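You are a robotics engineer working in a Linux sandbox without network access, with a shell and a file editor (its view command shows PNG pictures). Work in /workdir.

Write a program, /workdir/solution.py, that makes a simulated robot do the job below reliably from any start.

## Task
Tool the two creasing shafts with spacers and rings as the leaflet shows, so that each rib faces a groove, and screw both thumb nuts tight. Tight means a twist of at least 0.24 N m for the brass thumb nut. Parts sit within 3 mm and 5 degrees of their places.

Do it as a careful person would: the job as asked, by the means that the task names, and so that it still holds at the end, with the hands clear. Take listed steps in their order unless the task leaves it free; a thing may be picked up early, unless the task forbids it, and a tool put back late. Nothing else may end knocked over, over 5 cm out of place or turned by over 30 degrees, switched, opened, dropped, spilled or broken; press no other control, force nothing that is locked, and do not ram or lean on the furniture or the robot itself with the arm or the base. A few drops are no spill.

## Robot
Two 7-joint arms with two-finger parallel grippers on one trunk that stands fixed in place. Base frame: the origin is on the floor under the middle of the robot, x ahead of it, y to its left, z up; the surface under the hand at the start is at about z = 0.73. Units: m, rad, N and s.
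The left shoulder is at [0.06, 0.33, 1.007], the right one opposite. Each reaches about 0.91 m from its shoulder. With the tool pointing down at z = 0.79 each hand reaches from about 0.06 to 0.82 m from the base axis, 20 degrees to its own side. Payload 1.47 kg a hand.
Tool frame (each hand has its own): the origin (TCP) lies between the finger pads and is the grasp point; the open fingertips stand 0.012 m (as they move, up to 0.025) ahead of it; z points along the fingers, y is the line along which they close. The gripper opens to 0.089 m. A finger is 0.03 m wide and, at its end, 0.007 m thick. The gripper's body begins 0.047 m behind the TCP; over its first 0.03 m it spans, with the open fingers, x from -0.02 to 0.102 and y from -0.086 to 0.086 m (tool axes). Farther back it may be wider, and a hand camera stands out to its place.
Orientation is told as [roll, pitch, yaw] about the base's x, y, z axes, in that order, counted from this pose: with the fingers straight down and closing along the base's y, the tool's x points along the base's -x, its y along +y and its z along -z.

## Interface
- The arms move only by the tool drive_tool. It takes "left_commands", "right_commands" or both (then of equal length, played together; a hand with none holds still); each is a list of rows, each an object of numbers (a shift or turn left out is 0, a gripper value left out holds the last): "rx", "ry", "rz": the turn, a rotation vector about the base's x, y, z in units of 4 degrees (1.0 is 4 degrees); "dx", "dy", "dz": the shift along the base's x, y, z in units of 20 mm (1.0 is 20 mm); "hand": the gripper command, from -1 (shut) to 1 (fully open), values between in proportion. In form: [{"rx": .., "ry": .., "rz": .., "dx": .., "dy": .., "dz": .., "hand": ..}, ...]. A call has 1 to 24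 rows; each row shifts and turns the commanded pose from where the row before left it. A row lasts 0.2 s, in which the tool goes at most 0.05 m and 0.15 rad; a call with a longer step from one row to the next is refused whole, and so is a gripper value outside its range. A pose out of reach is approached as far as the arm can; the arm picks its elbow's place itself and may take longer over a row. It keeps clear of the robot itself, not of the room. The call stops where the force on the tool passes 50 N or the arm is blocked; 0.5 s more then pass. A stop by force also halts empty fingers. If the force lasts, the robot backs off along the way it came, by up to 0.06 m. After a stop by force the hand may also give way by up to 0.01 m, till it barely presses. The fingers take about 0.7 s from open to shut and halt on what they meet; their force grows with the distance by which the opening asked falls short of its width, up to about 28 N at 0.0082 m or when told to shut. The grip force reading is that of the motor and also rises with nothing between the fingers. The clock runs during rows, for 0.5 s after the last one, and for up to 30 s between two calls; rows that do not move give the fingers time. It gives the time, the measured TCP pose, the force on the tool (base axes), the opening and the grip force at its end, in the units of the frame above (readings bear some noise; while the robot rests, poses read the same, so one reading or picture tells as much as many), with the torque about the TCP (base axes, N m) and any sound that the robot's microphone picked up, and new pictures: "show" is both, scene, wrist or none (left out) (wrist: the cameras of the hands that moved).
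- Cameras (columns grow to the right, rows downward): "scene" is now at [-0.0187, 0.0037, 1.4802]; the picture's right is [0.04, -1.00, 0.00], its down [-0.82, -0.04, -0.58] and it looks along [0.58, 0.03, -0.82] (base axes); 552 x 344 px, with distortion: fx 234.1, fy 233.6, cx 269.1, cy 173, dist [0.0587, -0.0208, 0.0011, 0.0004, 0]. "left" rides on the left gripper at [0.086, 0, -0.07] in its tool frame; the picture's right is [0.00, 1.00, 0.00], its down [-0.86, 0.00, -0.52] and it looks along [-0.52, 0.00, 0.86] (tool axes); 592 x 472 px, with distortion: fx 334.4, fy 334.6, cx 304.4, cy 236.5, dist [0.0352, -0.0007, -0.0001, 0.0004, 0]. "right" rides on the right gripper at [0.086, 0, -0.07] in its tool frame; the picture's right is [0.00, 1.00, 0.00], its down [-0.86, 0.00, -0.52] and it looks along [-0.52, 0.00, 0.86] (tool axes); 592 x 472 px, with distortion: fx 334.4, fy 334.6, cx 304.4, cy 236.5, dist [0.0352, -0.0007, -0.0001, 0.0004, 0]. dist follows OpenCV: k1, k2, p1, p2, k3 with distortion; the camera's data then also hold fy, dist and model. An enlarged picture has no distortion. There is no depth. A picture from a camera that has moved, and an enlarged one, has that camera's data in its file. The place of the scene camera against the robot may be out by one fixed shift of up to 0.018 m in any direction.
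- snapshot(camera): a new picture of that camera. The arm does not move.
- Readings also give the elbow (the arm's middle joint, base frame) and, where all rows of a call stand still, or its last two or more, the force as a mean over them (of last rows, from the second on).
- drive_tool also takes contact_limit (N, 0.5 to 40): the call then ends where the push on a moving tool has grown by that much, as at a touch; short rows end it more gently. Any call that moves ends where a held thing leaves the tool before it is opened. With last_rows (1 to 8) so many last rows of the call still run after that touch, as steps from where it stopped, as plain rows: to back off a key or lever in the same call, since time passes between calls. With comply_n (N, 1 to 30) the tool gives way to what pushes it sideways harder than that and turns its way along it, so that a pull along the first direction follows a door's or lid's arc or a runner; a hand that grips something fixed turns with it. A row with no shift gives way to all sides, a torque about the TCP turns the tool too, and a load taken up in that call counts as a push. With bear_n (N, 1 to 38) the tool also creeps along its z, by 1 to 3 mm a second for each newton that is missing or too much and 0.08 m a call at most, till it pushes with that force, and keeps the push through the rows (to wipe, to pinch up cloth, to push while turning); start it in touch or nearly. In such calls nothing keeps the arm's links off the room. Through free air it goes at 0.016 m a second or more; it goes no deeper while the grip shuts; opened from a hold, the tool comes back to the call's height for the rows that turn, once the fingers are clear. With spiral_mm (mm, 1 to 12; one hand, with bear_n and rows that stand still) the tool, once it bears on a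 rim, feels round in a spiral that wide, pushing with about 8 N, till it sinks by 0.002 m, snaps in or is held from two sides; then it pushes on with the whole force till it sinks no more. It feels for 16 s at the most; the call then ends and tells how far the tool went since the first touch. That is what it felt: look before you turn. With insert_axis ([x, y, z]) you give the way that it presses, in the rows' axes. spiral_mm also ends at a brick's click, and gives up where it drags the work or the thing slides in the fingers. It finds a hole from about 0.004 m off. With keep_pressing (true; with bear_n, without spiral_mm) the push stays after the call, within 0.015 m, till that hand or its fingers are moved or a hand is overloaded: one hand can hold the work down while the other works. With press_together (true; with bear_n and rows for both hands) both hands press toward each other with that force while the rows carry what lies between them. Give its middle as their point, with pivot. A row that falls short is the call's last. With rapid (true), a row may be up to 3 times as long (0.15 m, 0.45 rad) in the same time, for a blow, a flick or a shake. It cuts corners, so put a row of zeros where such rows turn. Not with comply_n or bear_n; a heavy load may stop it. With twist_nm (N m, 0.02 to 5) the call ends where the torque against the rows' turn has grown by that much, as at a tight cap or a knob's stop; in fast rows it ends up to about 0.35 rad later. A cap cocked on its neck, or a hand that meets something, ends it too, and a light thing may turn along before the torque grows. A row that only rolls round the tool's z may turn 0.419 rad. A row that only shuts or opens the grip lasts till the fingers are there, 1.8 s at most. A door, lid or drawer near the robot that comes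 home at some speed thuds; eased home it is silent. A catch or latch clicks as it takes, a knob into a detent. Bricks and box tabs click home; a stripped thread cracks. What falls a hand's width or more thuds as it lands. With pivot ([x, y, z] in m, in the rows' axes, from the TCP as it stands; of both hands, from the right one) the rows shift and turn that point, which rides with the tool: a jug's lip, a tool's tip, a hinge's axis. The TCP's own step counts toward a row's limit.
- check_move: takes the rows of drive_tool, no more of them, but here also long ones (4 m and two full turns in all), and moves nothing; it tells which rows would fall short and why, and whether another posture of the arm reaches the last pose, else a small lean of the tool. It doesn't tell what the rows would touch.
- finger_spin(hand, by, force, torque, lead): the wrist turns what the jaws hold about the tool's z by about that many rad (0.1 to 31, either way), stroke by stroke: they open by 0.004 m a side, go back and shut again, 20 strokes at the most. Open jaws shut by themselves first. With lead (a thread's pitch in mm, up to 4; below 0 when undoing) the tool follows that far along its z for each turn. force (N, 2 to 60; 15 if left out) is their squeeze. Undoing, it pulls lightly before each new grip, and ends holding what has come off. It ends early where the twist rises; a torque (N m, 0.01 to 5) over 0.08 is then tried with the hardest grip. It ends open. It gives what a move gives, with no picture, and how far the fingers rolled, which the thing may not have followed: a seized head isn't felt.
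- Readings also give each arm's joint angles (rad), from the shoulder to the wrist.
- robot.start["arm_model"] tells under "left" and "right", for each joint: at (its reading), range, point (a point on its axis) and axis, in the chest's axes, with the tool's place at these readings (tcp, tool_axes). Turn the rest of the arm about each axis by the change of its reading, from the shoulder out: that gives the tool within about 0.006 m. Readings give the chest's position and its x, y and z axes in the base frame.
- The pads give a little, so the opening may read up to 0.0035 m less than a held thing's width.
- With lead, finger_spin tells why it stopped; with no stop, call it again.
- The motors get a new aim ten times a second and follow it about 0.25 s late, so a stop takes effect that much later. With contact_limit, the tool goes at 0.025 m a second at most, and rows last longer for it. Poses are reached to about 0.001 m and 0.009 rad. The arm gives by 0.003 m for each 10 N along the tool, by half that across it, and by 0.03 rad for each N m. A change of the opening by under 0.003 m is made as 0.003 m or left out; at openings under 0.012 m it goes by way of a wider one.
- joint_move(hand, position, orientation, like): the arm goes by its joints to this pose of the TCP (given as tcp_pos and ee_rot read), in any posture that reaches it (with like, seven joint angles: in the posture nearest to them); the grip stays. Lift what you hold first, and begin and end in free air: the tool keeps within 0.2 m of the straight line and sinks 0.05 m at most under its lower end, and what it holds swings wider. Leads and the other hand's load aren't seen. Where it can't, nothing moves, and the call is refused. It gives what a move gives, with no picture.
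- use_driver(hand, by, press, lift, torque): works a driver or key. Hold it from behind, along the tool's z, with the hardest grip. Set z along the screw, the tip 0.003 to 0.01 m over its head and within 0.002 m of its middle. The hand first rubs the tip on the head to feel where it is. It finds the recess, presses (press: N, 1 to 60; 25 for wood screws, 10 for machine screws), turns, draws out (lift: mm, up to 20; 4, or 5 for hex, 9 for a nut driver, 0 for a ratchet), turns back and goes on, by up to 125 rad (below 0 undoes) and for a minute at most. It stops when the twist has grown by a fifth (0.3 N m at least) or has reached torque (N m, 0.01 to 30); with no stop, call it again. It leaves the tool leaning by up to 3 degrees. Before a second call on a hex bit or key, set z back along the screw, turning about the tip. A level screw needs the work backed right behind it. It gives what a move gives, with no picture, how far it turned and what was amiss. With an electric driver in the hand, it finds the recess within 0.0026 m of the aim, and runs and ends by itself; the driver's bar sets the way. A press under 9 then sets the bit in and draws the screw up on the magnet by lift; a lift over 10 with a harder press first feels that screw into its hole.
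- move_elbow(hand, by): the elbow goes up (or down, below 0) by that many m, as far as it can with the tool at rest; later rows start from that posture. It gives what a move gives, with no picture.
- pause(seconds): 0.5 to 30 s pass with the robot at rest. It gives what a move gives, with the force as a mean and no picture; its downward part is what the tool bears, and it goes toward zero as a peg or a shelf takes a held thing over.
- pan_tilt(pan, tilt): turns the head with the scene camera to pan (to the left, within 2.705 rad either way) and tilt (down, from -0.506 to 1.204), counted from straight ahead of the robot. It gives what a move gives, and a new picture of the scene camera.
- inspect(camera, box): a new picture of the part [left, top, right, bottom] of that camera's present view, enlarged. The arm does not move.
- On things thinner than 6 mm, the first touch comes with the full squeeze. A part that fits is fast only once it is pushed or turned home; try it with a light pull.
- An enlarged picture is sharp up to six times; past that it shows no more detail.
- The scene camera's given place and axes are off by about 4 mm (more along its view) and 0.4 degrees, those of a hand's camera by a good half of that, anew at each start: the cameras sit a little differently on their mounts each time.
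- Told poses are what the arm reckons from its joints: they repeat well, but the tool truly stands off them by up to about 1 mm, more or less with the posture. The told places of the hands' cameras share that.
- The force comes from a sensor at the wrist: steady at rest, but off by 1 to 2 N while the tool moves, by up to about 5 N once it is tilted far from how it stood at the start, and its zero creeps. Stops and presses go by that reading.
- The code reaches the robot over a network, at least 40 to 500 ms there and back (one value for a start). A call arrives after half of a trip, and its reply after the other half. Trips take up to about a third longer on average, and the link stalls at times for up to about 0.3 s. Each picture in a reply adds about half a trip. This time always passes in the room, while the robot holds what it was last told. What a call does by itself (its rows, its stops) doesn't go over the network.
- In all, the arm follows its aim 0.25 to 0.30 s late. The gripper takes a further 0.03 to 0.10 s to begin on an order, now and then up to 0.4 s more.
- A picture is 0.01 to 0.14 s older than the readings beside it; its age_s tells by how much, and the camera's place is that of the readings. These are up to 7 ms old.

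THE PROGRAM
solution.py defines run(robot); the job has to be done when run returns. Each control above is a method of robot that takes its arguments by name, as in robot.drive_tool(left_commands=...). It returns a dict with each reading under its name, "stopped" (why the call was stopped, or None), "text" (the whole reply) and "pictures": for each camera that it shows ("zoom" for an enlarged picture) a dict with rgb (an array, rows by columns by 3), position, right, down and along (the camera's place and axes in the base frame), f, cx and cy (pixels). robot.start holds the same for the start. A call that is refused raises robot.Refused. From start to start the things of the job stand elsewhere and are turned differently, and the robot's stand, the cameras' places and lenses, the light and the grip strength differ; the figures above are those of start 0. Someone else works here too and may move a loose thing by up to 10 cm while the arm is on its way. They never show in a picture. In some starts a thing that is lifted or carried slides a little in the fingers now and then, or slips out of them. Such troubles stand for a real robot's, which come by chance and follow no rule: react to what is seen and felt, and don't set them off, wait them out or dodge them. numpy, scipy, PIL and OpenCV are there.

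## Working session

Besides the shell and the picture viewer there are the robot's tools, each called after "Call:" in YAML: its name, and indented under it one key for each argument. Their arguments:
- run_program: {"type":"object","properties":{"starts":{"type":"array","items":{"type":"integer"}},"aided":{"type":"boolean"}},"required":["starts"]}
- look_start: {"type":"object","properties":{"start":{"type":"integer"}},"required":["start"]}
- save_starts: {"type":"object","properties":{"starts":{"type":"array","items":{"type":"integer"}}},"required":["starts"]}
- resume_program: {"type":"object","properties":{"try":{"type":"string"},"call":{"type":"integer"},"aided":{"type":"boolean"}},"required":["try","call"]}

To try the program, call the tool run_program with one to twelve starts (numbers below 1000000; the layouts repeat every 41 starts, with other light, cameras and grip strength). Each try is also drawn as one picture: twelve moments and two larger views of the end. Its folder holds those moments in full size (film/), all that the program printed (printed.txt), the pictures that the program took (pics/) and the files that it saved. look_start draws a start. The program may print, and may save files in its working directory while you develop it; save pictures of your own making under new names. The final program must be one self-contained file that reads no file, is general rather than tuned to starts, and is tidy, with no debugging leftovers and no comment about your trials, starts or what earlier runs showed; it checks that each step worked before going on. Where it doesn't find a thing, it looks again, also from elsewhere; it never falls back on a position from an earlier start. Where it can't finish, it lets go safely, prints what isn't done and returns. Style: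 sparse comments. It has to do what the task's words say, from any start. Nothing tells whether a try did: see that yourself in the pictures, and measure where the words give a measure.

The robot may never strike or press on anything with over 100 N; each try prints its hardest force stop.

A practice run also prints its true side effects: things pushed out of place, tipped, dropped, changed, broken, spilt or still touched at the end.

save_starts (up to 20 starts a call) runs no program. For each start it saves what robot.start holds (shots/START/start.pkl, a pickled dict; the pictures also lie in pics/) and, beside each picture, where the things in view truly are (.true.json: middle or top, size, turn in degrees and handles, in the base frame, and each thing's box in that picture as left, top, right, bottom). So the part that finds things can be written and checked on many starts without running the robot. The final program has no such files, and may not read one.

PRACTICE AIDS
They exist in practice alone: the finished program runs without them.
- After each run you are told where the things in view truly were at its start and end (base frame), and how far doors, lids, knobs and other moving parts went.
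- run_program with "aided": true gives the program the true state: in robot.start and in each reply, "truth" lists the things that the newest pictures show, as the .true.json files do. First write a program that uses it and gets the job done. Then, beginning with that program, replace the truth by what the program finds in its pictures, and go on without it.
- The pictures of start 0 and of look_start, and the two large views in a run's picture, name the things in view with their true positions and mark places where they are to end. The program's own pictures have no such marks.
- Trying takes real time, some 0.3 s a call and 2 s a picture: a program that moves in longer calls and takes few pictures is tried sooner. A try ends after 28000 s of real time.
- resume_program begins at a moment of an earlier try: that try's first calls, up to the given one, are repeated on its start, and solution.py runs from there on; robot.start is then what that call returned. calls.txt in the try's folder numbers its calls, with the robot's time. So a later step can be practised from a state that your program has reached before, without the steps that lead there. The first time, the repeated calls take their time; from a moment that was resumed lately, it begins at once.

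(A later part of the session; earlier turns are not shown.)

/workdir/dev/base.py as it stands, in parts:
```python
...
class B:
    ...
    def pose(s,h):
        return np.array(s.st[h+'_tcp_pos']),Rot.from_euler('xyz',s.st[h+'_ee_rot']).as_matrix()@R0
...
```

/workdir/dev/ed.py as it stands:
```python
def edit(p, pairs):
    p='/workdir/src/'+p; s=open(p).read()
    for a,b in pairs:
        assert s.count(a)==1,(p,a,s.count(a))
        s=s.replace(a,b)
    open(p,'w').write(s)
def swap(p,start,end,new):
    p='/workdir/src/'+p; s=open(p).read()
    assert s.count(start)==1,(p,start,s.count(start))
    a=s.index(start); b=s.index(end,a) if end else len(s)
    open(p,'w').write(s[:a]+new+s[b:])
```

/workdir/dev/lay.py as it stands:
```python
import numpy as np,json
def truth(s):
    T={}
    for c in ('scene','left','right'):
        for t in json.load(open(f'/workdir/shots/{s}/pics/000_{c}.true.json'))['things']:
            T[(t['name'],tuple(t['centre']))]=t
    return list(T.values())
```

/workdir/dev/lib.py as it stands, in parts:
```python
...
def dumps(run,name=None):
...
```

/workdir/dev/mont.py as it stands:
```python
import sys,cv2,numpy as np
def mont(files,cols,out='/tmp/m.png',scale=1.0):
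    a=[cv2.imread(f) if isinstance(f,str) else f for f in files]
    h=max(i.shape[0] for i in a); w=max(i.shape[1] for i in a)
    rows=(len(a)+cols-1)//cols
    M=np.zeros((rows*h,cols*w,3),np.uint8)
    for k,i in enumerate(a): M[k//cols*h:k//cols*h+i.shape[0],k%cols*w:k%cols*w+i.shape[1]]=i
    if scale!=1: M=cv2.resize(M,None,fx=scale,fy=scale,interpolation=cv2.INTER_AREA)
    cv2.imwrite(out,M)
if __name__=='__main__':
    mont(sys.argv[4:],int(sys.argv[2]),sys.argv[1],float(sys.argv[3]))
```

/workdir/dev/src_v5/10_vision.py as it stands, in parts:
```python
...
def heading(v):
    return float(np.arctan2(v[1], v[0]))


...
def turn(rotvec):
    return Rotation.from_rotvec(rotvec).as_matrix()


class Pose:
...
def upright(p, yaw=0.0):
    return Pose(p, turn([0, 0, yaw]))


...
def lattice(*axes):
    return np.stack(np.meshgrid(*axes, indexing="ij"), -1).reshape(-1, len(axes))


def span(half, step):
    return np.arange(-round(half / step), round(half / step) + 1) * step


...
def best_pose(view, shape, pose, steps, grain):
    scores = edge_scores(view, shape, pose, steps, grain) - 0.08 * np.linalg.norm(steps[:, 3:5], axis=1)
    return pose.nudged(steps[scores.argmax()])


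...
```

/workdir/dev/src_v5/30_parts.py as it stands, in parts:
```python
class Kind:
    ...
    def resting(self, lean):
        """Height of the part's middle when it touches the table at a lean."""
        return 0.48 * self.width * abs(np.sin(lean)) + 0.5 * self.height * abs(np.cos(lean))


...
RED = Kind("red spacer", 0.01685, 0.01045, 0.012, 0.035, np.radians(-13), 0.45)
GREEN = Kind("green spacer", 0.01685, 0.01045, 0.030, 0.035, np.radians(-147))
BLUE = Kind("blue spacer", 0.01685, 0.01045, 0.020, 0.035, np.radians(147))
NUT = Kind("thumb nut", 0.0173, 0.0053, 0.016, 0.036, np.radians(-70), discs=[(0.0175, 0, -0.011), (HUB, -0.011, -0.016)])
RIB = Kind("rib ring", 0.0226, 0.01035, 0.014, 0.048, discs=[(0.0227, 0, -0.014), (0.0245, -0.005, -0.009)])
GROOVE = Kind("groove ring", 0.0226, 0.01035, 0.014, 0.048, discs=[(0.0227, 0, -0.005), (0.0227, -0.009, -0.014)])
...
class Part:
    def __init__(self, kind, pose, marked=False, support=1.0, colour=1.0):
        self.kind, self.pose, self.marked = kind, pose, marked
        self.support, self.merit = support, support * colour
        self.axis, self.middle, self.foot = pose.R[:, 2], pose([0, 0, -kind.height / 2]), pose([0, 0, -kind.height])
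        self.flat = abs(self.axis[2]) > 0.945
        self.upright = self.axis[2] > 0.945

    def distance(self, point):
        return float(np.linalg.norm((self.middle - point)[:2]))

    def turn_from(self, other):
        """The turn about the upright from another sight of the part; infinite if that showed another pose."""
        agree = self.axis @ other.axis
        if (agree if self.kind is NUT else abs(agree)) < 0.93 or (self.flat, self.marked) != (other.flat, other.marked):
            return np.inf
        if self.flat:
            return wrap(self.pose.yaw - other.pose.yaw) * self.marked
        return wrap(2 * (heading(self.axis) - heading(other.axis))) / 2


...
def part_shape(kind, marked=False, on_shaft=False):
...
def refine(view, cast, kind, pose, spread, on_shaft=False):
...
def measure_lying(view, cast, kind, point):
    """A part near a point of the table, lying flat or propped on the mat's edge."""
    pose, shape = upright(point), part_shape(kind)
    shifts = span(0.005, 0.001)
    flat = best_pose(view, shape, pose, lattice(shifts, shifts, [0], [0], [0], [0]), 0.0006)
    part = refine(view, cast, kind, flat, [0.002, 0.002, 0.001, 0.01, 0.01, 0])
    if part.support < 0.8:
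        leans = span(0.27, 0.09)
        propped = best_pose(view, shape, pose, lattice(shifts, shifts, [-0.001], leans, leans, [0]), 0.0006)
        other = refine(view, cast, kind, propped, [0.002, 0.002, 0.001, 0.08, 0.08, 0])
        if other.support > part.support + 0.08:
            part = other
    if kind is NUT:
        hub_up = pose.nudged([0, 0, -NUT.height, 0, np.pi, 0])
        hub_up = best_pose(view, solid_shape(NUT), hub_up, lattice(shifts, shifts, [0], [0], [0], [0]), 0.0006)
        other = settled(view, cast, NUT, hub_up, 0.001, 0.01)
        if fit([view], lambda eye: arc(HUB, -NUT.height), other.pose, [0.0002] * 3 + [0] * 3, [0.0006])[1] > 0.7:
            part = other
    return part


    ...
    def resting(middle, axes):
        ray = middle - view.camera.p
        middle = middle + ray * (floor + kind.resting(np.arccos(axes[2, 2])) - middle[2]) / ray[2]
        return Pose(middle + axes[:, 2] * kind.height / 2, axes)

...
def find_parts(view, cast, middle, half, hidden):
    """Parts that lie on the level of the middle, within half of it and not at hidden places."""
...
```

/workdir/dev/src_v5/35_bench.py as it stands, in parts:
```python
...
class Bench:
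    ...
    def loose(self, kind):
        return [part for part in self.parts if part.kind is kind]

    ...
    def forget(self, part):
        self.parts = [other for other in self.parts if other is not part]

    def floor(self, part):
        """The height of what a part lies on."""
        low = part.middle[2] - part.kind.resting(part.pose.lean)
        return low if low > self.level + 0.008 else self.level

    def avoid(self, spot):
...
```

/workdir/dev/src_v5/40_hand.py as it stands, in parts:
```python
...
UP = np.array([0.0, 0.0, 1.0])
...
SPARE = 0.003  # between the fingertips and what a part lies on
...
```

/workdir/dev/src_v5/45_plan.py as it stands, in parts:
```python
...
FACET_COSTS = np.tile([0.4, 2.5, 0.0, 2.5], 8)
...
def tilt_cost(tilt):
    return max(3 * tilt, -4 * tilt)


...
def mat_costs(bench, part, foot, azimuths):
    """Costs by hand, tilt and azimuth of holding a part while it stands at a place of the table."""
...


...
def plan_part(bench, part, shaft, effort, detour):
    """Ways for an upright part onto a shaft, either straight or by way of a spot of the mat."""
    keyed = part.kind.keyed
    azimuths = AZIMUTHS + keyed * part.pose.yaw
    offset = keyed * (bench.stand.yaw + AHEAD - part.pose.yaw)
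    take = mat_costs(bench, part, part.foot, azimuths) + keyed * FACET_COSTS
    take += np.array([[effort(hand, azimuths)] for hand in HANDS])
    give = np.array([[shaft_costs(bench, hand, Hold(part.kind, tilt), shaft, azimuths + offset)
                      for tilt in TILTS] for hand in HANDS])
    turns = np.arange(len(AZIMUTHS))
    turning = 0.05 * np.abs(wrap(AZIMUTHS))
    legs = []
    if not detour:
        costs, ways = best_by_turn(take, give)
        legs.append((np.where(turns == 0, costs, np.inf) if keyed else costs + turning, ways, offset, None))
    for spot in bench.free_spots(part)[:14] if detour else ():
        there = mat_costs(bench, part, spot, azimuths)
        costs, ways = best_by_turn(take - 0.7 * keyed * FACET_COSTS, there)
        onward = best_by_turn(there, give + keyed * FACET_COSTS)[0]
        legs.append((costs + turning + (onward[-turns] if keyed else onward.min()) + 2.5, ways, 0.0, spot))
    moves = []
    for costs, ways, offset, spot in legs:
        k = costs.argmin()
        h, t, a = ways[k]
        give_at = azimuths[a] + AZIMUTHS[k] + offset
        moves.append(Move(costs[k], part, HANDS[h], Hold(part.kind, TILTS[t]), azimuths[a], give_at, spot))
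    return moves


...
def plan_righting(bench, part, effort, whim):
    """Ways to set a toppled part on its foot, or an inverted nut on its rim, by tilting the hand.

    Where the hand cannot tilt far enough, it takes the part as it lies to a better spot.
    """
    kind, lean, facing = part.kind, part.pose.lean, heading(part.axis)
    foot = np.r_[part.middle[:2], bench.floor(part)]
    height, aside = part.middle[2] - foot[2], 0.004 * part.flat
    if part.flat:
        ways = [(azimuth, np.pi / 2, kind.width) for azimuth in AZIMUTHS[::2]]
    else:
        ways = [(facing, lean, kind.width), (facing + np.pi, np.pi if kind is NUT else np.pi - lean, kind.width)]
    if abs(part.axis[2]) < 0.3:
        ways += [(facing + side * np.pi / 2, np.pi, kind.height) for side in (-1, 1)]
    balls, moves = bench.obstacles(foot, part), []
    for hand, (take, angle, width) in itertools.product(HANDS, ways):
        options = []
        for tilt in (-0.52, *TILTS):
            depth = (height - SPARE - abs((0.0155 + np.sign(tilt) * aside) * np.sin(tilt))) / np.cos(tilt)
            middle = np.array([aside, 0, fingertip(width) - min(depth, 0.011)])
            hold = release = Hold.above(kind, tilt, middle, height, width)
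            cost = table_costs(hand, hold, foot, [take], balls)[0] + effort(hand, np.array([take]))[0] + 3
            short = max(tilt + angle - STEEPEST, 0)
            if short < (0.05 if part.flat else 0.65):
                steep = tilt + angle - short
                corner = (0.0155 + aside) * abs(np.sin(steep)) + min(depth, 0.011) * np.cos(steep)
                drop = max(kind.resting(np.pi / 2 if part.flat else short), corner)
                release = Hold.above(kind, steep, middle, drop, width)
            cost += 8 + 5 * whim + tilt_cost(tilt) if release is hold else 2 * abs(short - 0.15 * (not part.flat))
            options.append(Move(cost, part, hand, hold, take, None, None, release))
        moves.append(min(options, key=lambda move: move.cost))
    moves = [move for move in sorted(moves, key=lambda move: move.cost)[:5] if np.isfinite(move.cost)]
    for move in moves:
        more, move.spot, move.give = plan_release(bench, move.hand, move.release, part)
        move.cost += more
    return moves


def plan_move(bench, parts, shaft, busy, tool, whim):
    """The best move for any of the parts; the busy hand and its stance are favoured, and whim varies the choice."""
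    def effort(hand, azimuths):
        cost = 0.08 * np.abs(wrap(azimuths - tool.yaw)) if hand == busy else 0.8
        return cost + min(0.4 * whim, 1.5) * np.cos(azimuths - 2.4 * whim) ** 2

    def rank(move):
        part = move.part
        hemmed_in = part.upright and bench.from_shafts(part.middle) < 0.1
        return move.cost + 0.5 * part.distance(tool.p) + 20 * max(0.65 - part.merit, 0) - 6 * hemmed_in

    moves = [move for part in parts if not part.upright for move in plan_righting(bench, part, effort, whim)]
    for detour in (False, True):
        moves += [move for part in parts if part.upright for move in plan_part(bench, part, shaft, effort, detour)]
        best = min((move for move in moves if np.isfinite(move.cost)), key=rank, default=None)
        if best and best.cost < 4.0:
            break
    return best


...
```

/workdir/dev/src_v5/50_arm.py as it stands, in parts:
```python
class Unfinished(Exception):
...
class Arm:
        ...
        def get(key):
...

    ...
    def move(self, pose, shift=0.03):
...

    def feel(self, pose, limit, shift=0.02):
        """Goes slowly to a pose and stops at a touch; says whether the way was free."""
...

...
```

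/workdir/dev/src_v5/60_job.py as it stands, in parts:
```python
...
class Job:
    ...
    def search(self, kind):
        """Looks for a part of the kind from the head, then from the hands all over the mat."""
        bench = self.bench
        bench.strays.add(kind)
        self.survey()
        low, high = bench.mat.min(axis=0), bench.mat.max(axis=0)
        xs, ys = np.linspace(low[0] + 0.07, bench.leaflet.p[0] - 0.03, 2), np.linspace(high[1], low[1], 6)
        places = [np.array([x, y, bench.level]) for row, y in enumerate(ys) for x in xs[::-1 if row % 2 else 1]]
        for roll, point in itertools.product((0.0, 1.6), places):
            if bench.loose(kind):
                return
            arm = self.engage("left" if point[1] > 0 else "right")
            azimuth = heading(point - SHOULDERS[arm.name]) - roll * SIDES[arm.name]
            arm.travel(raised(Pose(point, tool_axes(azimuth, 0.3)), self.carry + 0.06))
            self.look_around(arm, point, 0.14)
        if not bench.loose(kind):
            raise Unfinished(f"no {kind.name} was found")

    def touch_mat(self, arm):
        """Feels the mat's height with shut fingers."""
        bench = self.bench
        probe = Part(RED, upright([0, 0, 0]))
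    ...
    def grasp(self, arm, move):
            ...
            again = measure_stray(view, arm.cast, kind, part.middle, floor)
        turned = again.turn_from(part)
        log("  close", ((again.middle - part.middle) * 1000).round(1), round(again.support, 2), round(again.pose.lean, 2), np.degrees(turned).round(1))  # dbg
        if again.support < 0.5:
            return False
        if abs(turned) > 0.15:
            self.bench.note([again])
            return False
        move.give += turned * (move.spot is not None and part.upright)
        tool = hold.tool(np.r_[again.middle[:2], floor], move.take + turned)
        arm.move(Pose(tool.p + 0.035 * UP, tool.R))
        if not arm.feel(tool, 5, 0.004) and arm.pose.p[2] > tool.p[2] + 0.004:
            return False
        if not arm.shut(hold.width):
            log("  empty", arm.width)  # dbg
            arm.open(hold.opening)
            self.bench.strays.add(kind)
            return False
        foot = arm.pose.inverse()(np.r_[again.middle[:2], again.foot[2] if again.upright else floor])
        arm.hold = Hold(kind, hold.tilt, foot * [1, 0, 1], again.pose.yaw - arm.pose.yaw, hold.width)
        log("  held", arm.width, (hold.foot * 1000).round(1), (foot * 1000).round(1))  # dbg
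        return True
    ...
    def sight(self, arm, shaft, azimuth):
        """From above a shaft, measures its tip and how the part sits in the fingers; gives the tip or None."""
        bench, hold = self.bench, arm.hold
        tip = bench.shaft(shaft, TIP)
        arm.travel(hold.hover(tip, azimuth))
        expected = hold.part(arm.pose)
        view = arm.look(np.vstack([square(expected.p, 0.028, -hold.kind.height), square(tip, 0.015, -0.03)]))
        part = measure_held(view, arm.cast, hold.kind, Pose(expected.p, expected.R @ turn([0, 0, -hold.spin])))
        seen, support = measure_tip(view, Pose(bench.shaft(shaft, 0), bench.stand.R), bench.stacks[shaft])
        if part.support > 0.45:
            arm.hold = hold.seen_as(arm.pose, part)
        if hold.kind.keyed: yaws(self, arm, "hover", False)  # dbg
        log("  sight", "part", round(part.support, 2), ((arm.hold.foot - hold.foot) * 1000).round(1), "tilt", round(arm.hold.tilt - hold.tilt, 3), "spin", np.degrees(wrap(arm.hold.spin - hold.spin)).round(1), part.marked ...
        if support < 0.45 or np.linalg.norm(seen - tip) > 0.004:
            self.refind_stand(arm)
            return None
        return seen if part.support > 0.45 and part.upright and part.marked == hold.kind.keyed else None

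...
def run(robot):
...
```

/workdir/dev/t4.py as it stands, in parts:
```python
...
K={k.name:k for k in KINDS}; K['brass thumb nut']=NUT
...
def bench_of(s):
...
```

```bash
cd /workdir/dev; cat > t13.py <<'E'
from lay import truth
import numpy as np
H={'red':.012,'gre':.03,'blu':.02,'bra':.016,'rib':.014,'gro':.014}
for s in range(40):
    out=[]
    for t in truth(s):
        k=t['name'][:3]
        if k in H:
            dz=t['centre'][2]-0.736-H[k]/2
            if abs(dz)>0.0008 or t.get('tilt'): out.append((t['name'],t['centre'],round(dz*1000,1),t.get('tilt'),t.get('foot_top_z')))
    if out: print(s,out)
E
python3 t13.py
```

```text
2 [('red spacer', [0.536, 0.308, 0.74], -2.0, 14, [0.728, 0.751])]
3 [('green spacer', [0.412, 0.245, 0.751], 0.0, 1, [0.736, 0.766]), ('blue spacer', [0.62, 0.311, 0.743], -3.0, 13, [0.728, 0.758])]
4 [('red spacer', [0.43, 0.101, 0.742], 0.0, 1, [0.735, 0.748])]
5 [('red spacer', [0.646, 0.297, 0.742], 0.0, 2, [0.735, 0.748]), ('brass thumb nut', [0.427, 0.309, 0.742], -2.0, 18, [0.726, 0.757])]
6 [('green spacer', [0.347, 0.409, 0.749], -2.0, 15, [0.729, 0.768])]
7 [('green spacer', [0.548, 0.359, 0.749], -2.0, 16, [0.729, 0.769])]
8 [('green spacer', [0.445, 0.389, 0.751], 0.0, 2, [0.735, 0.766])]
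10 [('red spacer', [0.301, 0.357, 0.741], -1.0, 18, [0.728, 0.753])]
11 [('green spacer', [0.467, 0.41, 0.751], 0.0, 1, [0.736, 0.766])]
13 [('rib ring', [0.358, 0.36, 0.741], -2.0, 11, [0.729, 0.754])]
17 [('green spacer', [0.316, 0.212, 0.748], -3.0, 14, [0.728, 0.769])]
19 [('red spacer', [0.563, 0.46, 0.74], -2.0, 14, [0.728, 0.751]), ('blue spacer', [0.635, 0.454, 0.745], -1.0, 22, [0.729, 0.762]), ('brass thumb nut', [0.5, 0.456, 0.742], -2.0, 24, [0.726, 0.759])]
23 [('green spacer', [0.37, 0.111, 0.751], 0.0, 1, [0.736, 0.766])]
24 [('green spacer', [0.361, 0.149, 0.751], 0.0, 1, [0.736, 0.766])]
25 [('rib ring', [0.642, 0.354, 0.742], -1.0, 14, [0.728, 0.757])]
28 [('green spacer', [0.655, 0.408, 0.749], -2.0, 18, [0.728, 0.77])]
32 [('blue spacer', [0.557, 0.359, 0.744], -2.0, 15, [0.728, 0.759])]
34 [('blue spacer', [0.407, 0.509, 0.744], -2.0, 14, [0.729, 0.759])]
35 [('red spacer', [0.463, 0.347, 0.742], 0.0, 1, [0.735, 0.748])]
```

View /tmp/a.png

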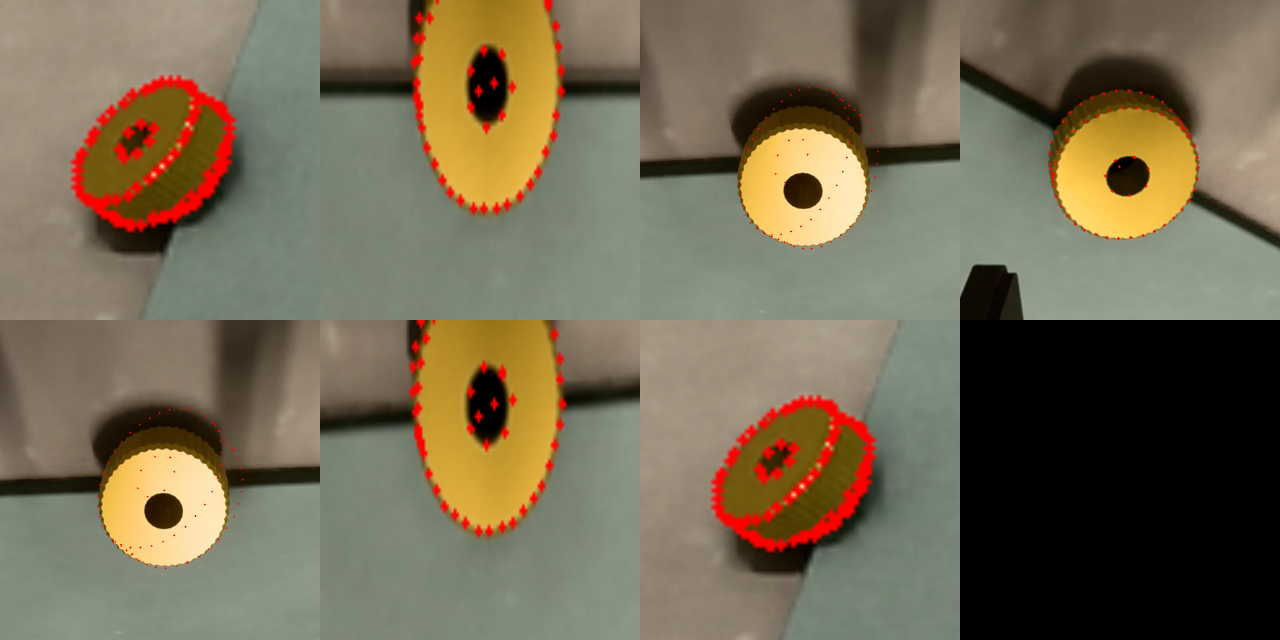

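```bash
cd /workdir/dev; cat > /tmp/e.py <<'E'
import sys; sys.path.insert(0,'/workdir/dev')
from ed import *
edit('30_parts.py',[
("""        self.flat = abs(self.axis[2]) > 0.945
        self.upright = self.axis[2] > 0.945
""","""        self.flat, self.upright = abs(self.axis[2]) > 0.988, self.axis[2] > 0.87
"""),
("""        agree = self.axis @ other.axis
        if (agree if self.kind is NUT else abs(agree)) < 0.93 or (self.flat, self.marked) != (other.flat, other.marked):
            return np.inf
        if self.flat:
""","""        agree = self.axis @ other.axis if self.kind is NUT else abs(self.axis @ other.axis)
        if agree < (0.985 if other.upright else 0.93) or self.marked != other.marked:
            return np.inf
        if abs(other.axis[2]) > 0.87:
"""),
("""        leans = span(0.27, 0.09)
        propped = best_pose(view, shape, pose, lattice(shifts, shifts, [-0.001], leans, leans, [0]), 0.0006)
        other = refine(view, cast, kind, propped, [0.002, 0.002, 0.001, 0.08, 0.08, 0])
""","""        steps = lattice(shifts, shifts, [-0.002], span(0.45, 0.09), span(0.45, 0.09), [0])
        propped = best_pose(view, shape, pose, steps[np.linalg.norm(steps[:, 3:], axis=1) < 0.46], 0.0006)
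        other = refine(view, cast, kind, propped, [0.002, 0.002, 0.001, 0.08, 0.08, 0])
"""),
])
E
python3 /tmp/e.py
cat > t15.py <<'E'
from lib import *
import sys,time
from multiprocessing import Pool
N={'red':RED,'gre':GREEN,'blu':BLUE,'bra':NUT,'rib':RIB,'gro':GROOVE}
def one(run):
    s=int(run.split('start')[1])%41
    T=[t for t in truth(s) if t['name'][:3] in N]
    out=[]
    for n,a in dumps(run,'find_parts'):
        v,cast,middle,half=a[:4]
        cam='scene' if v.camera.p[2]>1.4 else 'hand'
        t0=time.time()
        for p in find_parts(v,cast,middle,half,lambda q:False):
            for t in T:
                if N[t['name'][:3]] is p.kind and p.distance(np.array(t['centre']))<0.008 and p.merit>0.45:
                    out.append((run,cam,t['name'],tuple(t['centre']),t['tilt'],round(np.degrees(p.pose.lean)),round(np.degrees(heading(p.axis))),round(p.support,2),round(p.merit,2),((p.middle-t['centre'])*1000).round(1),v.file[-8:]))
    return out
if __name__=='__main__':
    with Pool(4) as P: R=sum(P.map(one,sys.argv[1:]),[])
    for r in R:
        if r[4]>5 or r[5]>7: print(*r)
    for cam in ('scene','hand'):
        L=np.array([r[5] for r in R if r[1]==cam and r[4]<5]); print(cam,len(L),(L>8).sum())
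E
nproc; time OMP_NUM_THREADS=1 python3 t15.py 034_start101 034_start92 034_start95 029_start46
```

```text
2
034_start101 scene red spacer (0.563, 0.46, 0.74) 14 14 89 0.95 0.95 [ 1.6  3.2 -1.5] 025_zoom
034_start101 scene brass thumb nut (0.5, 0.456, 0.742) 24 14 158 0.52 0.52 [-0.5 -0.7 -0.6] 025_zoom
034_start101 scene blue spacer (0.635, 0.454, 0.745) 22 20 90 0.88 0.88 [ 3.   3.4 -2. ] 028_zoom
034_start101 hand brass thumb nut (0.5, 0.456, 0.742) 24 25 89 0.9 0.9 [ 0.5 -0.6 -0.2] 253_zoom
034_start101 scene red spacer (0.563, 0.46, 0.74) 14 14 89 0.94 0.94 [ 0.6  2.4 -0.2] 327_zoom
034_start101 scene blue spacer (0.635, 0.454, 0.745) 22 20 90 0.89 0.89 [ 2.2  2.9 -1.1] 330_zoom
034_start101 hand red spacer (0.563, 0.46, 0.74) 14 13 89 0.93 0.93 [-0.2  0.6 -2.5] 449_zoom
034_start101 hand brass thumb nut (0.5, 0.456, 0.742) 24 24 90 0.96 0.96 [ 0.1  0.8 -1.9] 449_zoom
034_start101 scene brass thumb nut (0.5, 0.456, 0.742) 24 0 138 0.46 0.46 [-2.7 -0.1  2. ] 634_zoom
034_start101 hand brass thumb nut (0.5, 0.456, 0.742) 24 7 74 0.81 0.81 [0.8 0.8 1.3] 671_zoom
034_start101 hand brass thumb nut (0.5, 0.456, 0.742) 24 25 87 0.94 0.94 [ 0.6  0.1 -0.8] 700_zoom
034_start92 scene red spacer (0.301, 0.357, 0.741) 18 19 91 0.97 0.97 [ 0.4 -0.  -2.4] 024_zoom
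034_start92 hand red spacer (0.301, 0.357, 0.741) 18 17 90 0.91 0.91 [ 0.1  1.1 -2.2] 402_zoom
034_start95 scene rib ring (0.358, 0.36, 0.741) 11 11 87 0.95 0.95 [-1.8  0.7 -2.1] 024_zoom
034_start95 hand rib ring (0.358, 0.36, 0.741) 11 1 118 0.86 0.86 [-1.6  1.3 -4.8] 395_zoom
029_start46 scene brass thumb nut (0.427, 0.309, 0.742) 18 18 86 0.9 0.9 [-2.  -1.3 -0.9] 024_zoom
029_start46 hand brass thumb nut (0.427, 0.309, 0.742) 18 18 97 0.89 0.89 [-0.5  0.4 -1.5] 517_zoom
scene 61 0
hand 104 0
real	2m7.627s
user	2m35.416s
sys	0m18.169s
```

```bash
cd /workdir/dev; cat > t16.py <<'E'
from lib import *
import lib,sys,time
from multiprocessing import Pool
N={'red':RED,'gre':GREEN,'blu':BLUE,'bra':NUT,'rib':RIB,'gro':GROOVE}
def both(view,cast,kind,point):
    pose, shape = upright(point), part_shape(kind)
    shifts = span(0.005, 0.001)
    flat = best_pose(view, shape, pose, lattice(shifts, shifts, [0], [0], [0], [0]), 0.0006)
    part = refine(view, cast, kind, flat, [0.002, 0.002, 0.001, 0.01, 0.01, 0])
    t0=time.time()
    steps = lattice(shifts, shifts, [-0.002], span(0.45, 0.09), span(0.45, 0.09), [0])
    propped = best_pose(view, shape, pose, steps[np.linalg.norm(steps[:, 3:], axis=1) < 0.46], 0.0006)
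    other = refine(view, cast, kind, propped, [0.002, 0.002, 0.001, 0.08, 0.08, 0])
    part.other=other; part.dt=time.time()-t0
    return part
def one(run):
    lib.measure_lying=both
    s=int(run.split('start')[1])%41
    T=[t for t in truth(s) if t['name'][:3] in N]
    out=[]
    for n,a in dumps(run,'find_parts'):
        v,cast,middle,half=a[:4]
        cam='scene' if v.camera.p[2]>1.4 else 'hand'
        for p in find_parts(v,cast,middle,half,lambda q:False):
            o=p.other
            for t in T:
                if N[t['name'][:3]] is p.kind and p.distance(np.array(t['centre']))<0.008 and max(p.merit,o.merit)>0.45:
                    out.append((run,cam,t['name'],t['tilt'],round(np.degrees(p.pose.lean)),round(p.support,2),round(np.degrees(o.pose.lean)),round(o.support,2),((p.middle-t['centre'])*1000).round(1),((o.middle-t['centre'])*1000).round(1),v.file[-8:],round(p.dt,2)))
    return out
if __name__=='__main__':
    with Pool(2) as P: R=sum(P.map(one,sys.argv[1:]),[])
    for r in R:
        if r[3]>5 or (r[6]>7 and r[7]>r[5]-0.02): print(*r)
    print(len(R))
E
time OMP_NUM_THREADS=1 python3 t16.py 034_start101 034_start92 034_start95 029_start46 031_start85 031_start88 029_start69 029_start43
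```

```text
034_start101 scene red spacer 14 1 0.48 14 0.95 [-0.4  1.8  0.7] [ 1.6  3.2 -1.5] 025_zoom 0.21
034_start101 scene brass thumb nut 24 0 0.44 14 0.52 [-4.  -1.2  0.9] [-0.5 -0.7 -0.6] 025_zoom 0.18
034_start101 scene blue spacer 22 0 0.46 20 0.88 [1.1 0.8 0. ] [ 3.   3.4 -2. ] 028_zoom 0.2
034_start101 hand brass thumb nut 24 0 0.46 25 0.9 [ 0.1 -2.5  2.3] [ 0.5 -0.6 -0.2] 253_zoom 0.18
034_start101 scene red spacer 14 1 0.47 14 0.94 [-1.1  1.3  1.7] [ 0.6  2.4 -0.2] 327_zoom 0.27
034_start101 scene brass thumb nut 24 0 0.44 14 0.51 [-4.6 -1.5  2. ] [-0.9 -1.1  0.6] 327_zoom 0.16
034_start101 scene blue spacer 22 1 0.38 20 0.89 [-1.7  1.1  1.4] [ 2.2  2.9 -1.1] 330_zoom 0.25
034_start101 hand red spacer 14 0 0.55 13 0.93 [-0.7 -0.2  0.4] [-0.2  0.6 -2.5] 449_zoom 0.21
034_start101 hand brass thumb nut 24 0 0.42 24 0.96 [0.4 1.7 2.1] [ 0.1  0.8 -1.9] 449_zoom 0.18
034_start101 scene brass thumb nut 24 0 0.46 13 0.45 [-2.7 -0.1  2. ] [-1.1 -0.7  0.6] 634_zoom 0.18
034_start101 scene brass thumb nut 24 0 0.45 13 0.49 [-2.6 -0.1  2. ] [-1.2 -0.7  0.6] 666_zoom 0.18
034_start101 hand brass thumb nut 24 0 0.55 7 0.81 [0.6 2.6 1.2] [0.8 0.8 1.3] 671_zoom 0.19
034_start101 hand brass thumb nut 24 0 0.61 25 0.94 [0.6 0.6 1.1] [ 0.6  0.1 -0.8] 700_zoom 0.2
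034_start92 scene red spacer 18 0 0.53 19 0.97 [-1.3 -1.9 -0.2] [ 0.4 -0.  -2.4] 024_zoom 0.23
034_start92 hand groove ring 0 1 0.74 9 0.81 [-0.2  1.   2.1] [ 1.5  2.5 -3.3] 322_zoom 0.19
034_start92 hand red spacer 18 0 0.55 17 0.91 [-0.5  0.7  0.3] [ 0.1  1.1 -2.2] 402_zoom 0.21
034_start95 scene rib ring 11 1 0.72 11 0.95 [-2.8  2.   1.1] [-1.8  0.7 -2.1] 024_zoom 0.26
034_start95 hand groove ring 0 1 0.86 14 0.88 [-0.2  0.3  1.8] [ 1.8  3.4 -5.5] 255_zoom 0.19
034_start95 hand rib ring 11 1 0.86 11 0.99 [-1.6  1.3 -4.8] [-1.2  0.4 -2. ] 395_zoom 0.22
029_start46 scene brass thumb nut 18 0 0.43 18 0.9 [-2.9 -0.8  0.8] [-2.  -1.3 -0.9] 024_zoom 0.21
029_start46 hand groove ring 0 1 0.88 13 0.95 [-0.9 -0.9  1. ] [-2.2  2.8 -7.7] 244_zoom 0.2
029_start46 hand groove ring 0 1 0.88 14 0.88 [-1.1 -0.9  1.6] [-1.   3.3 -7.1] 270_zoom 0.2
029_start46 hand brass thumb nut 18 0 0.53 18 0.89 [-0.1  3.7  1.4] [-0.5  0.4 -1.5] 517_zoom 0.18
031_start85 scene blue spacer 13 1 0.46 13 0.85 [-1.6  0.1  1.4] [ 0.8  0.2 -0.9] 023_zoom 0.2
031_start85 scene blue spacer 13 0 0.42 13 0.85 [-2.4 -0.3  1.6] [ 0.9  0.3 -1.3] 026_zoom 0.25
031_start85 hand blue spacer 0 0 0.94 13 0.96 [ 0.8 -0.  -0.7] [ 3.5  1.3 -3.5] 152_zoom 0.22
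031_start85 hand blue spacer 13 1 0.49 12 0.97 [0.3 1.9 3.5] [-1.   2.3 -1. ] 295_zoom 0.22
031_start88 scene green spacer 15 1 0.47 15 0.87 [3.  1.9 1.1] [ 5.   2.5 -1.1] 024_zoom 0.25
031_start88 hand green spacer 15 1 0.75 14 0.93 [-1.9  4.2  1.3] [-3.3  0.7 -0.6] 218_zoom 0.28
029_start69 scene green spacer 18 0 0.41 17 0.84 [-1.  -0.3  0.8] [ 2.1 -0.7 -1.3] 025_zoom 0.22
029_start69 scene green spacer 18 1 0.38 17 0.88 [-1.2 -0.8  0.9] [ 2.1 -0.7 -1.6] 028_zoom 0.25
029_start69 hand green spacer 18 0 0.42 17 0.9 [0.6 5.3 1.6] [ 0.8  0.2 -1.1] 233_zoom 0.27
029_start43 scene red spacer 14 1 0.47 16 0.89 [0.6 0.2 0.5] [ 2.9  1.6 -1.7] 022_zoom 0.25
029_start43 hand groove ring 0 0 0.83 11 0.87 [-1.2  0.2  0.9] [-2.8  3.  -6.4] 342_zoom 0.22
029_start43 hand red spacer 14 1 0.83 6 0.92 [-1.   0.5 -0.6] [-1.4  0.2 -1.5] 437_zoom 0.23
357
real	3m4.618s
user	4m58.106s
sys	0m30.408s
```

```bash
cd /workdir/dev; cat > /tmp/e.py <<'E'
import sys; sys.path.insert(0,'/workdir/dev')
from ed import *
edit('30_parts.py',[
("""    if part.support < 0.8:
        steps = lattice(shifts""","""    if part.support < 0.9:
        steps = lattice(shifts"""),
])
edit('35_bench.py',[
("""        \"\"\"The height of what a part lies on.\"\"\"
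        low = part.middle[2] - part.kind.resting(part.pose.lean)
        return low if low > self.level + 0.008 else self.level
""","""        \"\"\"The height of what a part lies on: the mat, something higher, or the table beside the mat.\"\"\"
        rise = part.middle[2] - part.kind.resting(part.pose.lean) - self.level
        return self.level + (max(rise, -0.006) if rise > 0.008 or (part.flat and rise < -0.004) else 0.0)
"""),
])
edit('45_plan.py',[
("""    \"\"\"Ways to set a toppled part on its foot, or an inverted nut on its rim, by tilting the hand.
""","""    \"\"\"Ways to set a leaning or toppled part on its foot, or an inverted nut on its rim, by tilting the hand.
"""),
("""        ways = [(facing, lean, kind.width), (facing + np.pi, np.pi if kind is NUT else np.pi - lean, kind.width)]
""","""        back = -lean if part.upright else np.pi if kind is NUT else np.pi - lean
        ways = [(facing, lean, kind.width), (facing + np.pi, back, kind.width)]
"""),
("""            cost += 8 + 5 * whim + tilt_cost(tilt) if release is hold else 2 * abs(short - 0.15 * (not part.flat))
""","""            if release is hold:
                cost += 8 + 5 * whim + tilt_cost(tilt)
            elif lean < 0.9:
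                cost += tilt_cost(tilt) + 0.8 * tilt_cost(release.tilt)
            else:
                cost += 2 * abs(short - 0.15 * (not part.flat))
"""),
("""    take = mat_costs(bench, part, part.foot, azimuths) + keyed * FACET_COSTS
""","""    take = mat_costs(bench, part, part.foot, azimuths) + keyed * FACET_COSTS
    if not part.flat:
        take += 7 + 3 * np.sin(azimuths - heading(part.axis)) ** 2
"""),
("""    moves = [move for part in parts if not part.upright for move in plan_righting(bench, part, effort, whim)]
""","""    moves = [move for part in parts if not (part.upright and part.flat) for move in plan_righting(bench, part, effort, whim)]
"""),
])
edit('60_job.py',[
("""        if not bench.loose(kind):
            raise Unfinished(f"no {kind.name} was found")
""","""        if not bench.loose(kind):
            if not bench.letdowns:
                raise Unfinished(f"no {kind.name} was found")
            bench.letdowns.clear()
            self.search(kind)
"""),
("""        if part.flat:
            again = measure_lying(view, arm.cast, kind, part.middle + kind.height / 2 * UP)
""","""        if part.upright or part.flat:
            again = measure_lying(view, arm.cast, kind, max(part.pose.p, part.foot, key=lambda point: point[2]))
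"""),
("""        move.give += turned * (move.spot is not None and part.upright)
        tool = hold.tool(np.r_[again.middle[:2], floor], move.take + turned)
        arm.move(Pose(tool.p + 0.035 * UP, tool.R))
        if not arm.feel(tool, 5, 0.004) and arm.pose.p[2] > tool.p[2] + 0.004:
            return False
""","""        move.give += turned * (move.spot is not None and move.release is None)
        floor = self.bench.floor(again) if again.flat else floor
        tool = hold.tool(np.r_[again.middle[:2], floor], move.take + turned)
        arm.move(Pose(tool.p + 0.035 * UP, tool.R))
        if not arm.feel(tool, 5, 0.004):
            if arm.pose.p[2] > tool.p[2] + 0.005:
                return False
            arm.move(Pose(arm.pose.p + SPARE * UP, arm.pose.R))
"""),
("""part.support > 0.45 and part.upright and part.marked""","""part.support > 0.45 and part.flat and part.marked"""),
])
E
python3 /tmp/e.py; cat t4.py; cat t7.py | head -50; grep -n "\.flat\|\.upright" ../src/*.py
```

```text
from lib import *
import time,sys
K={k.name:k for k in KINDS}; K['brass thumb nut']=NUT
LF={0:(.684,.06),1:(.793,-.043),2:(.827,-.105),3:(.779,-.107),4:(.83,-.0),5:(.768,-.087),6:(.677,.008),7:(.821,-.041),8:(.787,.014),9:(.767,-.051),10:(.636,-.048),11:(.767,.026),12:(.76,.141),13:(.671,-.048),14:(.727,.003),15:(.725,-.049),16:(.715,-.04),17:(.584,-.202),18:(.624,-.049),19:(.782,.059),20:(.88,.037),21:(.851,.076),22:(.795,-.013),23:(.761,-.051),24:(.738,-.1),25:(.766,-.048),26:(.83,-.046),27:(.853,.021),28:(.823,.009),29:(.677,-.092),30:(.764,-.124),31:(.826,-.046),32:(.719,-.052),33:(.721,.05),34:(.737,.109),35:(.826,-.036),36:(.749,.015),37:(.75,0),38:(.734,-.108),39:(.827,.145)}
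def bench_of(s):
    T=truth(s); b=Bench(); b.level=0.736
    st=[t for t in T if 'stand' in t['name']][0]
    b.stand=upright([*st['centre'][:2],0.756],np.radians(st['yaw'])); b.leaflet=upright([LF[s][0]-0.01,LF[s][1],0.736])
    b.parts=[Part(K[t['name']],upright([*t['centre'][:2],0.736+K[t['name']].height],np.radians(t['yaw']))) for t in T if t['name'] in K]
    g=b.leaflet(lattice(np.arange(-0.33,0.1,0.015),span(0.36,0.015),[0]))
    for p in b.parts: g=g[np.linalg.norm(g[:,:2]-p.pose.p[:2],axis=1)>0.06]
    b.open_mat=g; b.mat=b.leaflet(lattice(np.arange(-0.365,0.1,0.015),span(0.39,0.015),[0]))
    return b
if __name__=='__main__':
  for s in range(int(sys.argv[1]),int(sys.argv[2])):
    b=bench_of(s); busy=None; tool=Pose([.4,0,1]); out=[]; t0=time.time(); nut=b.loose(NUT)
    for step in (RED,0,GREEN,0,BLUE,0,RED,NUT):
        for shaft in SHAFT_X:
            kind=step or {'rib':RIB,'groove':GROOVE}[shaft]
            if kind is NUT and not b.loose(kind): b.parts+=nut
            for n in range(4):
                if not b.loose(kind): out.append('?'); break
                m=plan_move(b,b.loose(kind),shaft,busy,tool,0)
                if m is None: out.append('FAIL:'+kind.name); break
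                busy=m.hand; b.forget(m.part)
                out.append(f"{m.hand[0]}{np.degrees(m.hold.tilt):.0f}{'>' if m.spot is not None else ''}"+(f'({m.cost:.1f})' if m.cost>4.5 else ''))
                if m.spot is None: tool=m.hold.hover(b.shaft(shaft,TIP),m.give); break
                tool=m.hold.tool(m.spot,m.give); b.parts.append(Part(kind,upright(m.spot+kind.height*UP,m.part.pose.yaw+m.give-m.take)))
            if kind is NUT:
                q=plan_strokes(b,shaft,busy); out.append('FAIL:strokes' if q is None else f'[{q[0][0]} {q[1].tilt} {q[3]:.1f}]')
            b.stacks[shaft]+=kind.height
    print(s,' '.join(out),f'{time.time()-t0:.0f}s',flush=True)
from t4 import *
rng=np.random.default_rng(int(sys.argv[1]))
for s in range(int(sys.argv[1]),int(sys.argv[2])):
    out=[]
    for trial in range(8):
        b=bench_of(s)
        order=[RED,RED,RIB,GROOVE,GREEN,GREEN,RIB,GROOVE,BLUE,BLUE,RIB,GROOVE,RED,RED,NUT]
        k=min(14,rng.integers(len(order)+6))
        for i,kind in enumerate(order[:k]):
            if b.loose(kind): b.forget(b.loose(kind)[rng.integers(len(b.loose(kind)))])
            b.stacks[['rib','groove'][i%2]]+=kind.height
        kind=order[k]; shaft=['rib','groove'][k%2]
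        if not b.loose(kind): continue
        old=b.loose(kind)[0]; b.forget(old)
        g=b.leaflet(lattice(np.arange(-0.33,0.1,0.015),span(0.36,0.015),[0]))
        for _ in range(100):
            c=old.middle+np.r_[rng.normal(0,0.025,2),0]
            if all(p.distance(c)>0.05 for p in b.parts) and np.max(np.abs(b.stand.inverse()(c)[:2])-PLATE[:2])>0.025 and (b.leaflet.inverse()(c)[0]<-0.025 or abs(b.leaflet.inverse()(c)[1])>0.24): break
        for p in b.parts: g=g[np.linalg.norm(g[:,:2]-p.pose.p[:2],axis=1)>0.06]
        b.open_mat=g
        lean=np.pi if kind is NUT and rng.random()<0.5 else np.pi/2
        def make(c,az,lean):
            R=turn([0,0,az])@turn([0,lean,0]); return Part(kind,Pose(np.r_[c[:2],0.736+kind.resting(lean)]+R[:,2]*kind.height/2,R))
        part=make(c,rng.uniform(0,2*np.pi),lean); log_=f'{kind.name[:3]}{k}:'
        for n in range(5):
            b.parts.append(part)
            m=plan_move(b,[part],shaft,None,Pose([.4,0,1]),max(n-1,0))
            if m is None:
                log_+=f'FAIL(d={min(np.linalg.norm((part.middle-S)[:2]) for S in SHOULDERS.values()):.2f} lf={b.leaflet.inverse()(part.middle)[:2].round(2)} st={b.stand.inverse()(part.middle)[:2].round(2)})'; break
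            b.forget(part)
            t0=m.hold.tool(part.middle,m.take); t1=m.release.tool(m.spot,m.give)
            axis=t1.R@t0.R.T@part.axis
            log_+=('F' if m.hold.width!=kind.width else 'c' if m.release is m.hold else 'R')+f'{m.cost:.0f}'
            l=np.arccos(axis[2])
            if l<0.7 or (l>np.pi-0.7 and kind is not NUT): break
            part=make(m.spot,heading(axis),np.pi if l>np.pi-0.7 else np.pi/2)
        else: log_+='LOOP'
        out.append(log_)
    print(s,' '.join(out),flush=True)
../src/10_vision.py:179:    free = np.flatnonzero(spread > 0)
../src/30_parts.py:33:        self.flat, self.upright = abs(self.axis[2]) > 0.988, self.axis[2] > 0.87
../src/30_parts.py:41:        if agree < (0.985 if other.upright else 0.93) or self.marked != other.marked:
../src/35_bench.py:105:        return self.level + (max(rise, -0.006) if rise > 0.008 or (part.flat and rise < -0.004) else 0.0)
../src/35_bench.py:149:        return part.merit > (0.45 if part.upright else 0.52) + 0.1 * vain
../src/35_bench.py:162:                depths = (0, 0.008) if part.upright else np.linspace(0, part.kind.height, 3)
../src/45_plan.py:68:    if not part.flat:
../src/45_plan.py:115:    height, aside = part.middle[2] - foot[2], 0.004 * part.flat
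../src/45_plan.py:116:    if part.flat:
../src/45_plan.py:119:        back = -lean if part.upright else np.pi if kind is NUT else np.pi - lean
../src/45_plan.py:132:            if short < (0.05 if part.flat else 0.65):
../src/45_plan.py:135:                drop = max(kind.resting(np.pi / 2 if part.flat else short), corner)
../src/45_plan.py:142:                cost += 2 * abs(short - 0.15 * (not part.flat))
../src/45_plan.py:160:        hemmed_in = part.upright and bench.from_shafts(part.middle) < 0.1
../src/45_plan.py:163:    moves = [move for part in parts if not (part.upright and part.flat) for move in plan_righting(bench, part, effort, whim)]
../src/45_plan.py:165:        moves += [move for part in parts if part.upright for move in plan_part(bench, part, shaft, effort, detour)]
../src/45_plan.py:198:            edges = np.flatnonzero(np.diff(np.r_[0, free, 0])).reshape(-1, 2)
../src/60_job.py:96:        log("survey", [(p.kind.name[:3], *p.middle[:2].round(3).tolist(), round(p.merit, 2), *([] if p.upright else [round(p.pose.lean, 2)])) for p in bench.parts])  # dbg
../src/60_job.py:194:        if part.upright or part.flat:
../src/60_job.py:206:        floor = self.bench.floor(again) if again.flat else floor
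../src/60_job.py:218:        foot = arm.pose.inverse()(np.r_[again.middle[:2], again.foot[2] if again.upright else floor])
../src/60_job.py:298:        return seen if part.support > 0.45 and part.flat and part.marked == hold.kind.keyed else None
```

```bash
cd /workdir/dev; sed -i 's/cost += tilt_cost(tilt) + 0.8 \* tilt_cost(release.tilt)/cost += tilt_cost(tilt) + 0.6 * tilt_cost(release.tilt)/' ../src/45_plan.py
cat > t17.py <<'E'
from t4 import *
for s in range(40):
    for t in truth(s):
        if t['name'] in K and t['tilt']>5:
            b=bench_of(s); kind=K[t['name']]
            old=min(b.parts,key=lambda p:p.distance(np.array(t['centre']))); b.forget(old)
            R=turn([-np.radians(t['tilt']),0,0])@turn([0,0,np.radians(t['yaw'])])
            part=Part(kind,Pose(np.array(t['centre'])+R[:,2]*kind.height/2,R),kind.keyed); b.parts.append(part)
            for whim in (0,2):
                m=plan_move(b,[part],'rib','left',Pose([.4,0,1]),whim)
                print(s,kind.name,t['tilt'],m and (m.hand,m.hold.tilt,round(m.take,2),m.release and round(m.release.tilt,2),m.spot is not None and m.spot.round(2),round(m.cost,1),(m.hold.foot*1000).round(1),m.release and (m.release.foot*1000).round(1)))
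E
python3 t17.py
```

```text
2 red spacer 14 ('left', 0.0, 1.57, 0.24, array([0.58, 0.2 , 0.74]), np.float64(3.8), array([ 0. ,  0. , 27.3]), array([-1.5,  0. , 29.2]))
2 red spacer 14 ('left', 0.0, 1.57, 0.24, array([0.58, 0.2 , 0.74]), np.float64(4.6), array([ 0. ,  0. , 27.3]), array([-1.5,  0. , 29.2]))
3 blue spacer 13 ('left', 0.0, 1.57, 0.23, array([0.44, 0.07, 0.74]), np.float64(3.6), array([ 0. ,  0. , 27.3]), array([-2.2,  0. , 30.1]))
3 blue spacer 13 ('left', 0.0, 1.57, 0.23, array([0.44, 0.07, 0.74]), np.float64(4.4), array([ 0. ,  0. , 27.3]), array([-2.2,  0. , 30.1]))
5 thumb nut 18 ('left', 0.0, 1.57, 0.31, array([0.49, 0.11, 0.74]), np.float64(3.8), array([ 0. ,  0. , 27.3]), array([-2.5,  0. , 28.9]))
5 thumb nut 18 ('left', 0.0, 1.57, 0.31, array([0.49, 0.11, 0.74]), np.float64(4.5), array([ 0. ,  0. , 27.3]), array([-2.5,  0. , 28.9]))
6 green spacer 15 ('left', 0.0, 1.57, 0.26, array([0.4 , 0.22, 0.74]), np.float64(3.8), array([ 0. ,  0. , 27.3]), array([-3.9,  0. , 28.8]))
6 green spacer 15 ('left', 0.0, 1.57, 0.26, array([0.4 , 0.22, 0.74]), np.float64(4.6), array([ 0. ,  0. , 27.3]), array([-3.9,  0. , 28.8]))
7 green spacer 16 ('left', 0.0, 1.57, 0.28, array([0.5 , 0.03, 0.74]), np.float64(3.7), array([ 0. ,  0. , 27.3]), array([-4.1,  0. , 28.8]))
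7 green spacer 16 ('left', 0.0, 1.57, 0.28, array([0.5 , 0.03, 0.74]), np.float64(4.5), array([ 0. ,  0. , 27.3]), array([-4.1,  0. , 28.8]))
10 red spacer 18 ('left', 0.27, 4.71, -0.04, array([0.45, 0.06, 0.74]), np.float64(4.3), array([-1.3,  0. , 31.4]), array([ 0.3,  0. , 32.6]))
10 red spacer 18 ('left', 0.27, 4.71, -0.04, array([0.45, 0.06, 0.74]), np.float64(5.1), array([-1.3,  0. , 31.4]), array([ 0.3,  0. , 32.6]))
13 rib ring 11 ('left', 0.0, 1.57, 0.19, array([ 0.33, -0.09,  0.74]), np.float64(3.7), array([ 0. ,  0. , 25.9]), array([-1.3,  0. , 27.8]))
13 rib ring 11 ('left', 0.0, 1.57, 0.19, array([ 0.33, -0.09,  0.74]), np.float64(4.5), array([ 0. ,  0. , 25.9]), array([-1.3,  0. , 27.8]))
17 green spacer 14 ('left', 0.0, 1.57, 0.24, array([0.35, 0.05, 0.74]), np.float64(3.6), array([ 0. ,  0. , 27.3]), array([-3.6,  0. , 29.9]))
17 green spacer 14 ('left', 0.0, 1.57, 0.24, array([0.35, 0.05, 0.74]), np.float64(4.4), array([ 0. ,  0. , 27.3]), array([-3.6,  0. , 29.9]))
19 red spacer 14 ('left', 0.27, 4.71, 0.03, array([0.44, 0.12, 0.74]), np.float64(4.8), array([-1.1,  0. , 31.5]), array([-0.2,  0. , 33.6]))
19 red spacer 14 ('left', 0.27, 4.71, 0.03, array([0.44, 0.12, 0.74]), np.float64(5.6), array([-1.1,  0. , 31.5]), array([-0.2,  0. , 33.6]))
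19 blue spacer 22 ('left', 0.0, 1.57, 0.38, array([0.44, 0.12, 0.74]), np.float64(4.0), array([ 0. ,  0. , 27.3]), array([-4.3,  0. , 28.9]))
19 blue spacer 22 ('left', 0.0, 1.57, 0.38, array([0.44, 0.12, 0.74]), np.float64(4.8), array([ 0. ,  0. , 27.3]), array([-4.3,  0. , 28.9]))
19 thumb nut 24 ('left', 0.0, 1.57, 0.42, array([0.44, 0.12, 0.74]), np.float64(4.8), array([ 0. ,  0. , 27.3]), array([-3.7,  0. , 29.5]))
19 thumb nut 24 ('left', 0.0, 1.57, 0.42, array([0.44, 0.12, 0.74]), np.float64(5.6), array([ 0. ,  0. , 27.3]), array([-3.7,  0. , 29.5]))
25 rib ring 14 ('left', 0.0, 1.57, 0.24, array([ 0.43, -0.  ,  0.74]), np.float64(3.7), array([ 0. ,  0. , 25.9]), array([-1.7,  0. , 26.7]))
25 rib ring 14 ('left', 0.0, 1.57, 0.24, array([ 0.43, -0.  ,  0.74]), np.float64(4.4), array([ 0. ,  0. , 25.9]), array([-1.7,  0. , 26.7]))
28 green spacer 18 ('left', 0.0, 1.57, 0.31, array([0.5 , 0.02, 0.74]), np.float64(3.8), array([ 0. ,  0. , 27.3]), array([-4.6,  0. , 28.6]))
28 green spacer 18 ('left', 0.0, 1.57, 0.31, array([0.5 , 0.02, 0.74]), np.float64(4.6), array([ 0. ,  0. , 27.3]), array([-4.6,  0. , 28.6]))
32 blue spacer 15 ('left', 0.0, 1.57, 0.26, array([0.38, 0.02, 0.74]), np.float64(3.7), array([ 0. ,  0. , 27.3]), array([-2.6,  0. , 29. ]))
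32 blue spacer 15 ('left', 0.0, 1.57, 0.26, array([0.38, 0.02, 0.74]), np.float64(4.5), array([ 0. ,  0. , 27.3]), array([-2.6,  0. , 29. ]))
34 blue spacer 14 ('left', 0.0, 1.57, 0.24, array([ 0.46, -0.07,  0.74]), np.float64(3.8), array([ 0. ,  0. , 27.3]), array([-2.4,  0. , 29. ]))
34 blue spacer 14 ('left', 0.0, 1.57, 0.24, array([ 0.46, -0.07,  0.74]), np.float64(4.6), array([ 0. ,  0. , 27.3]), array([-2.4,  0. , 29. ]))
```

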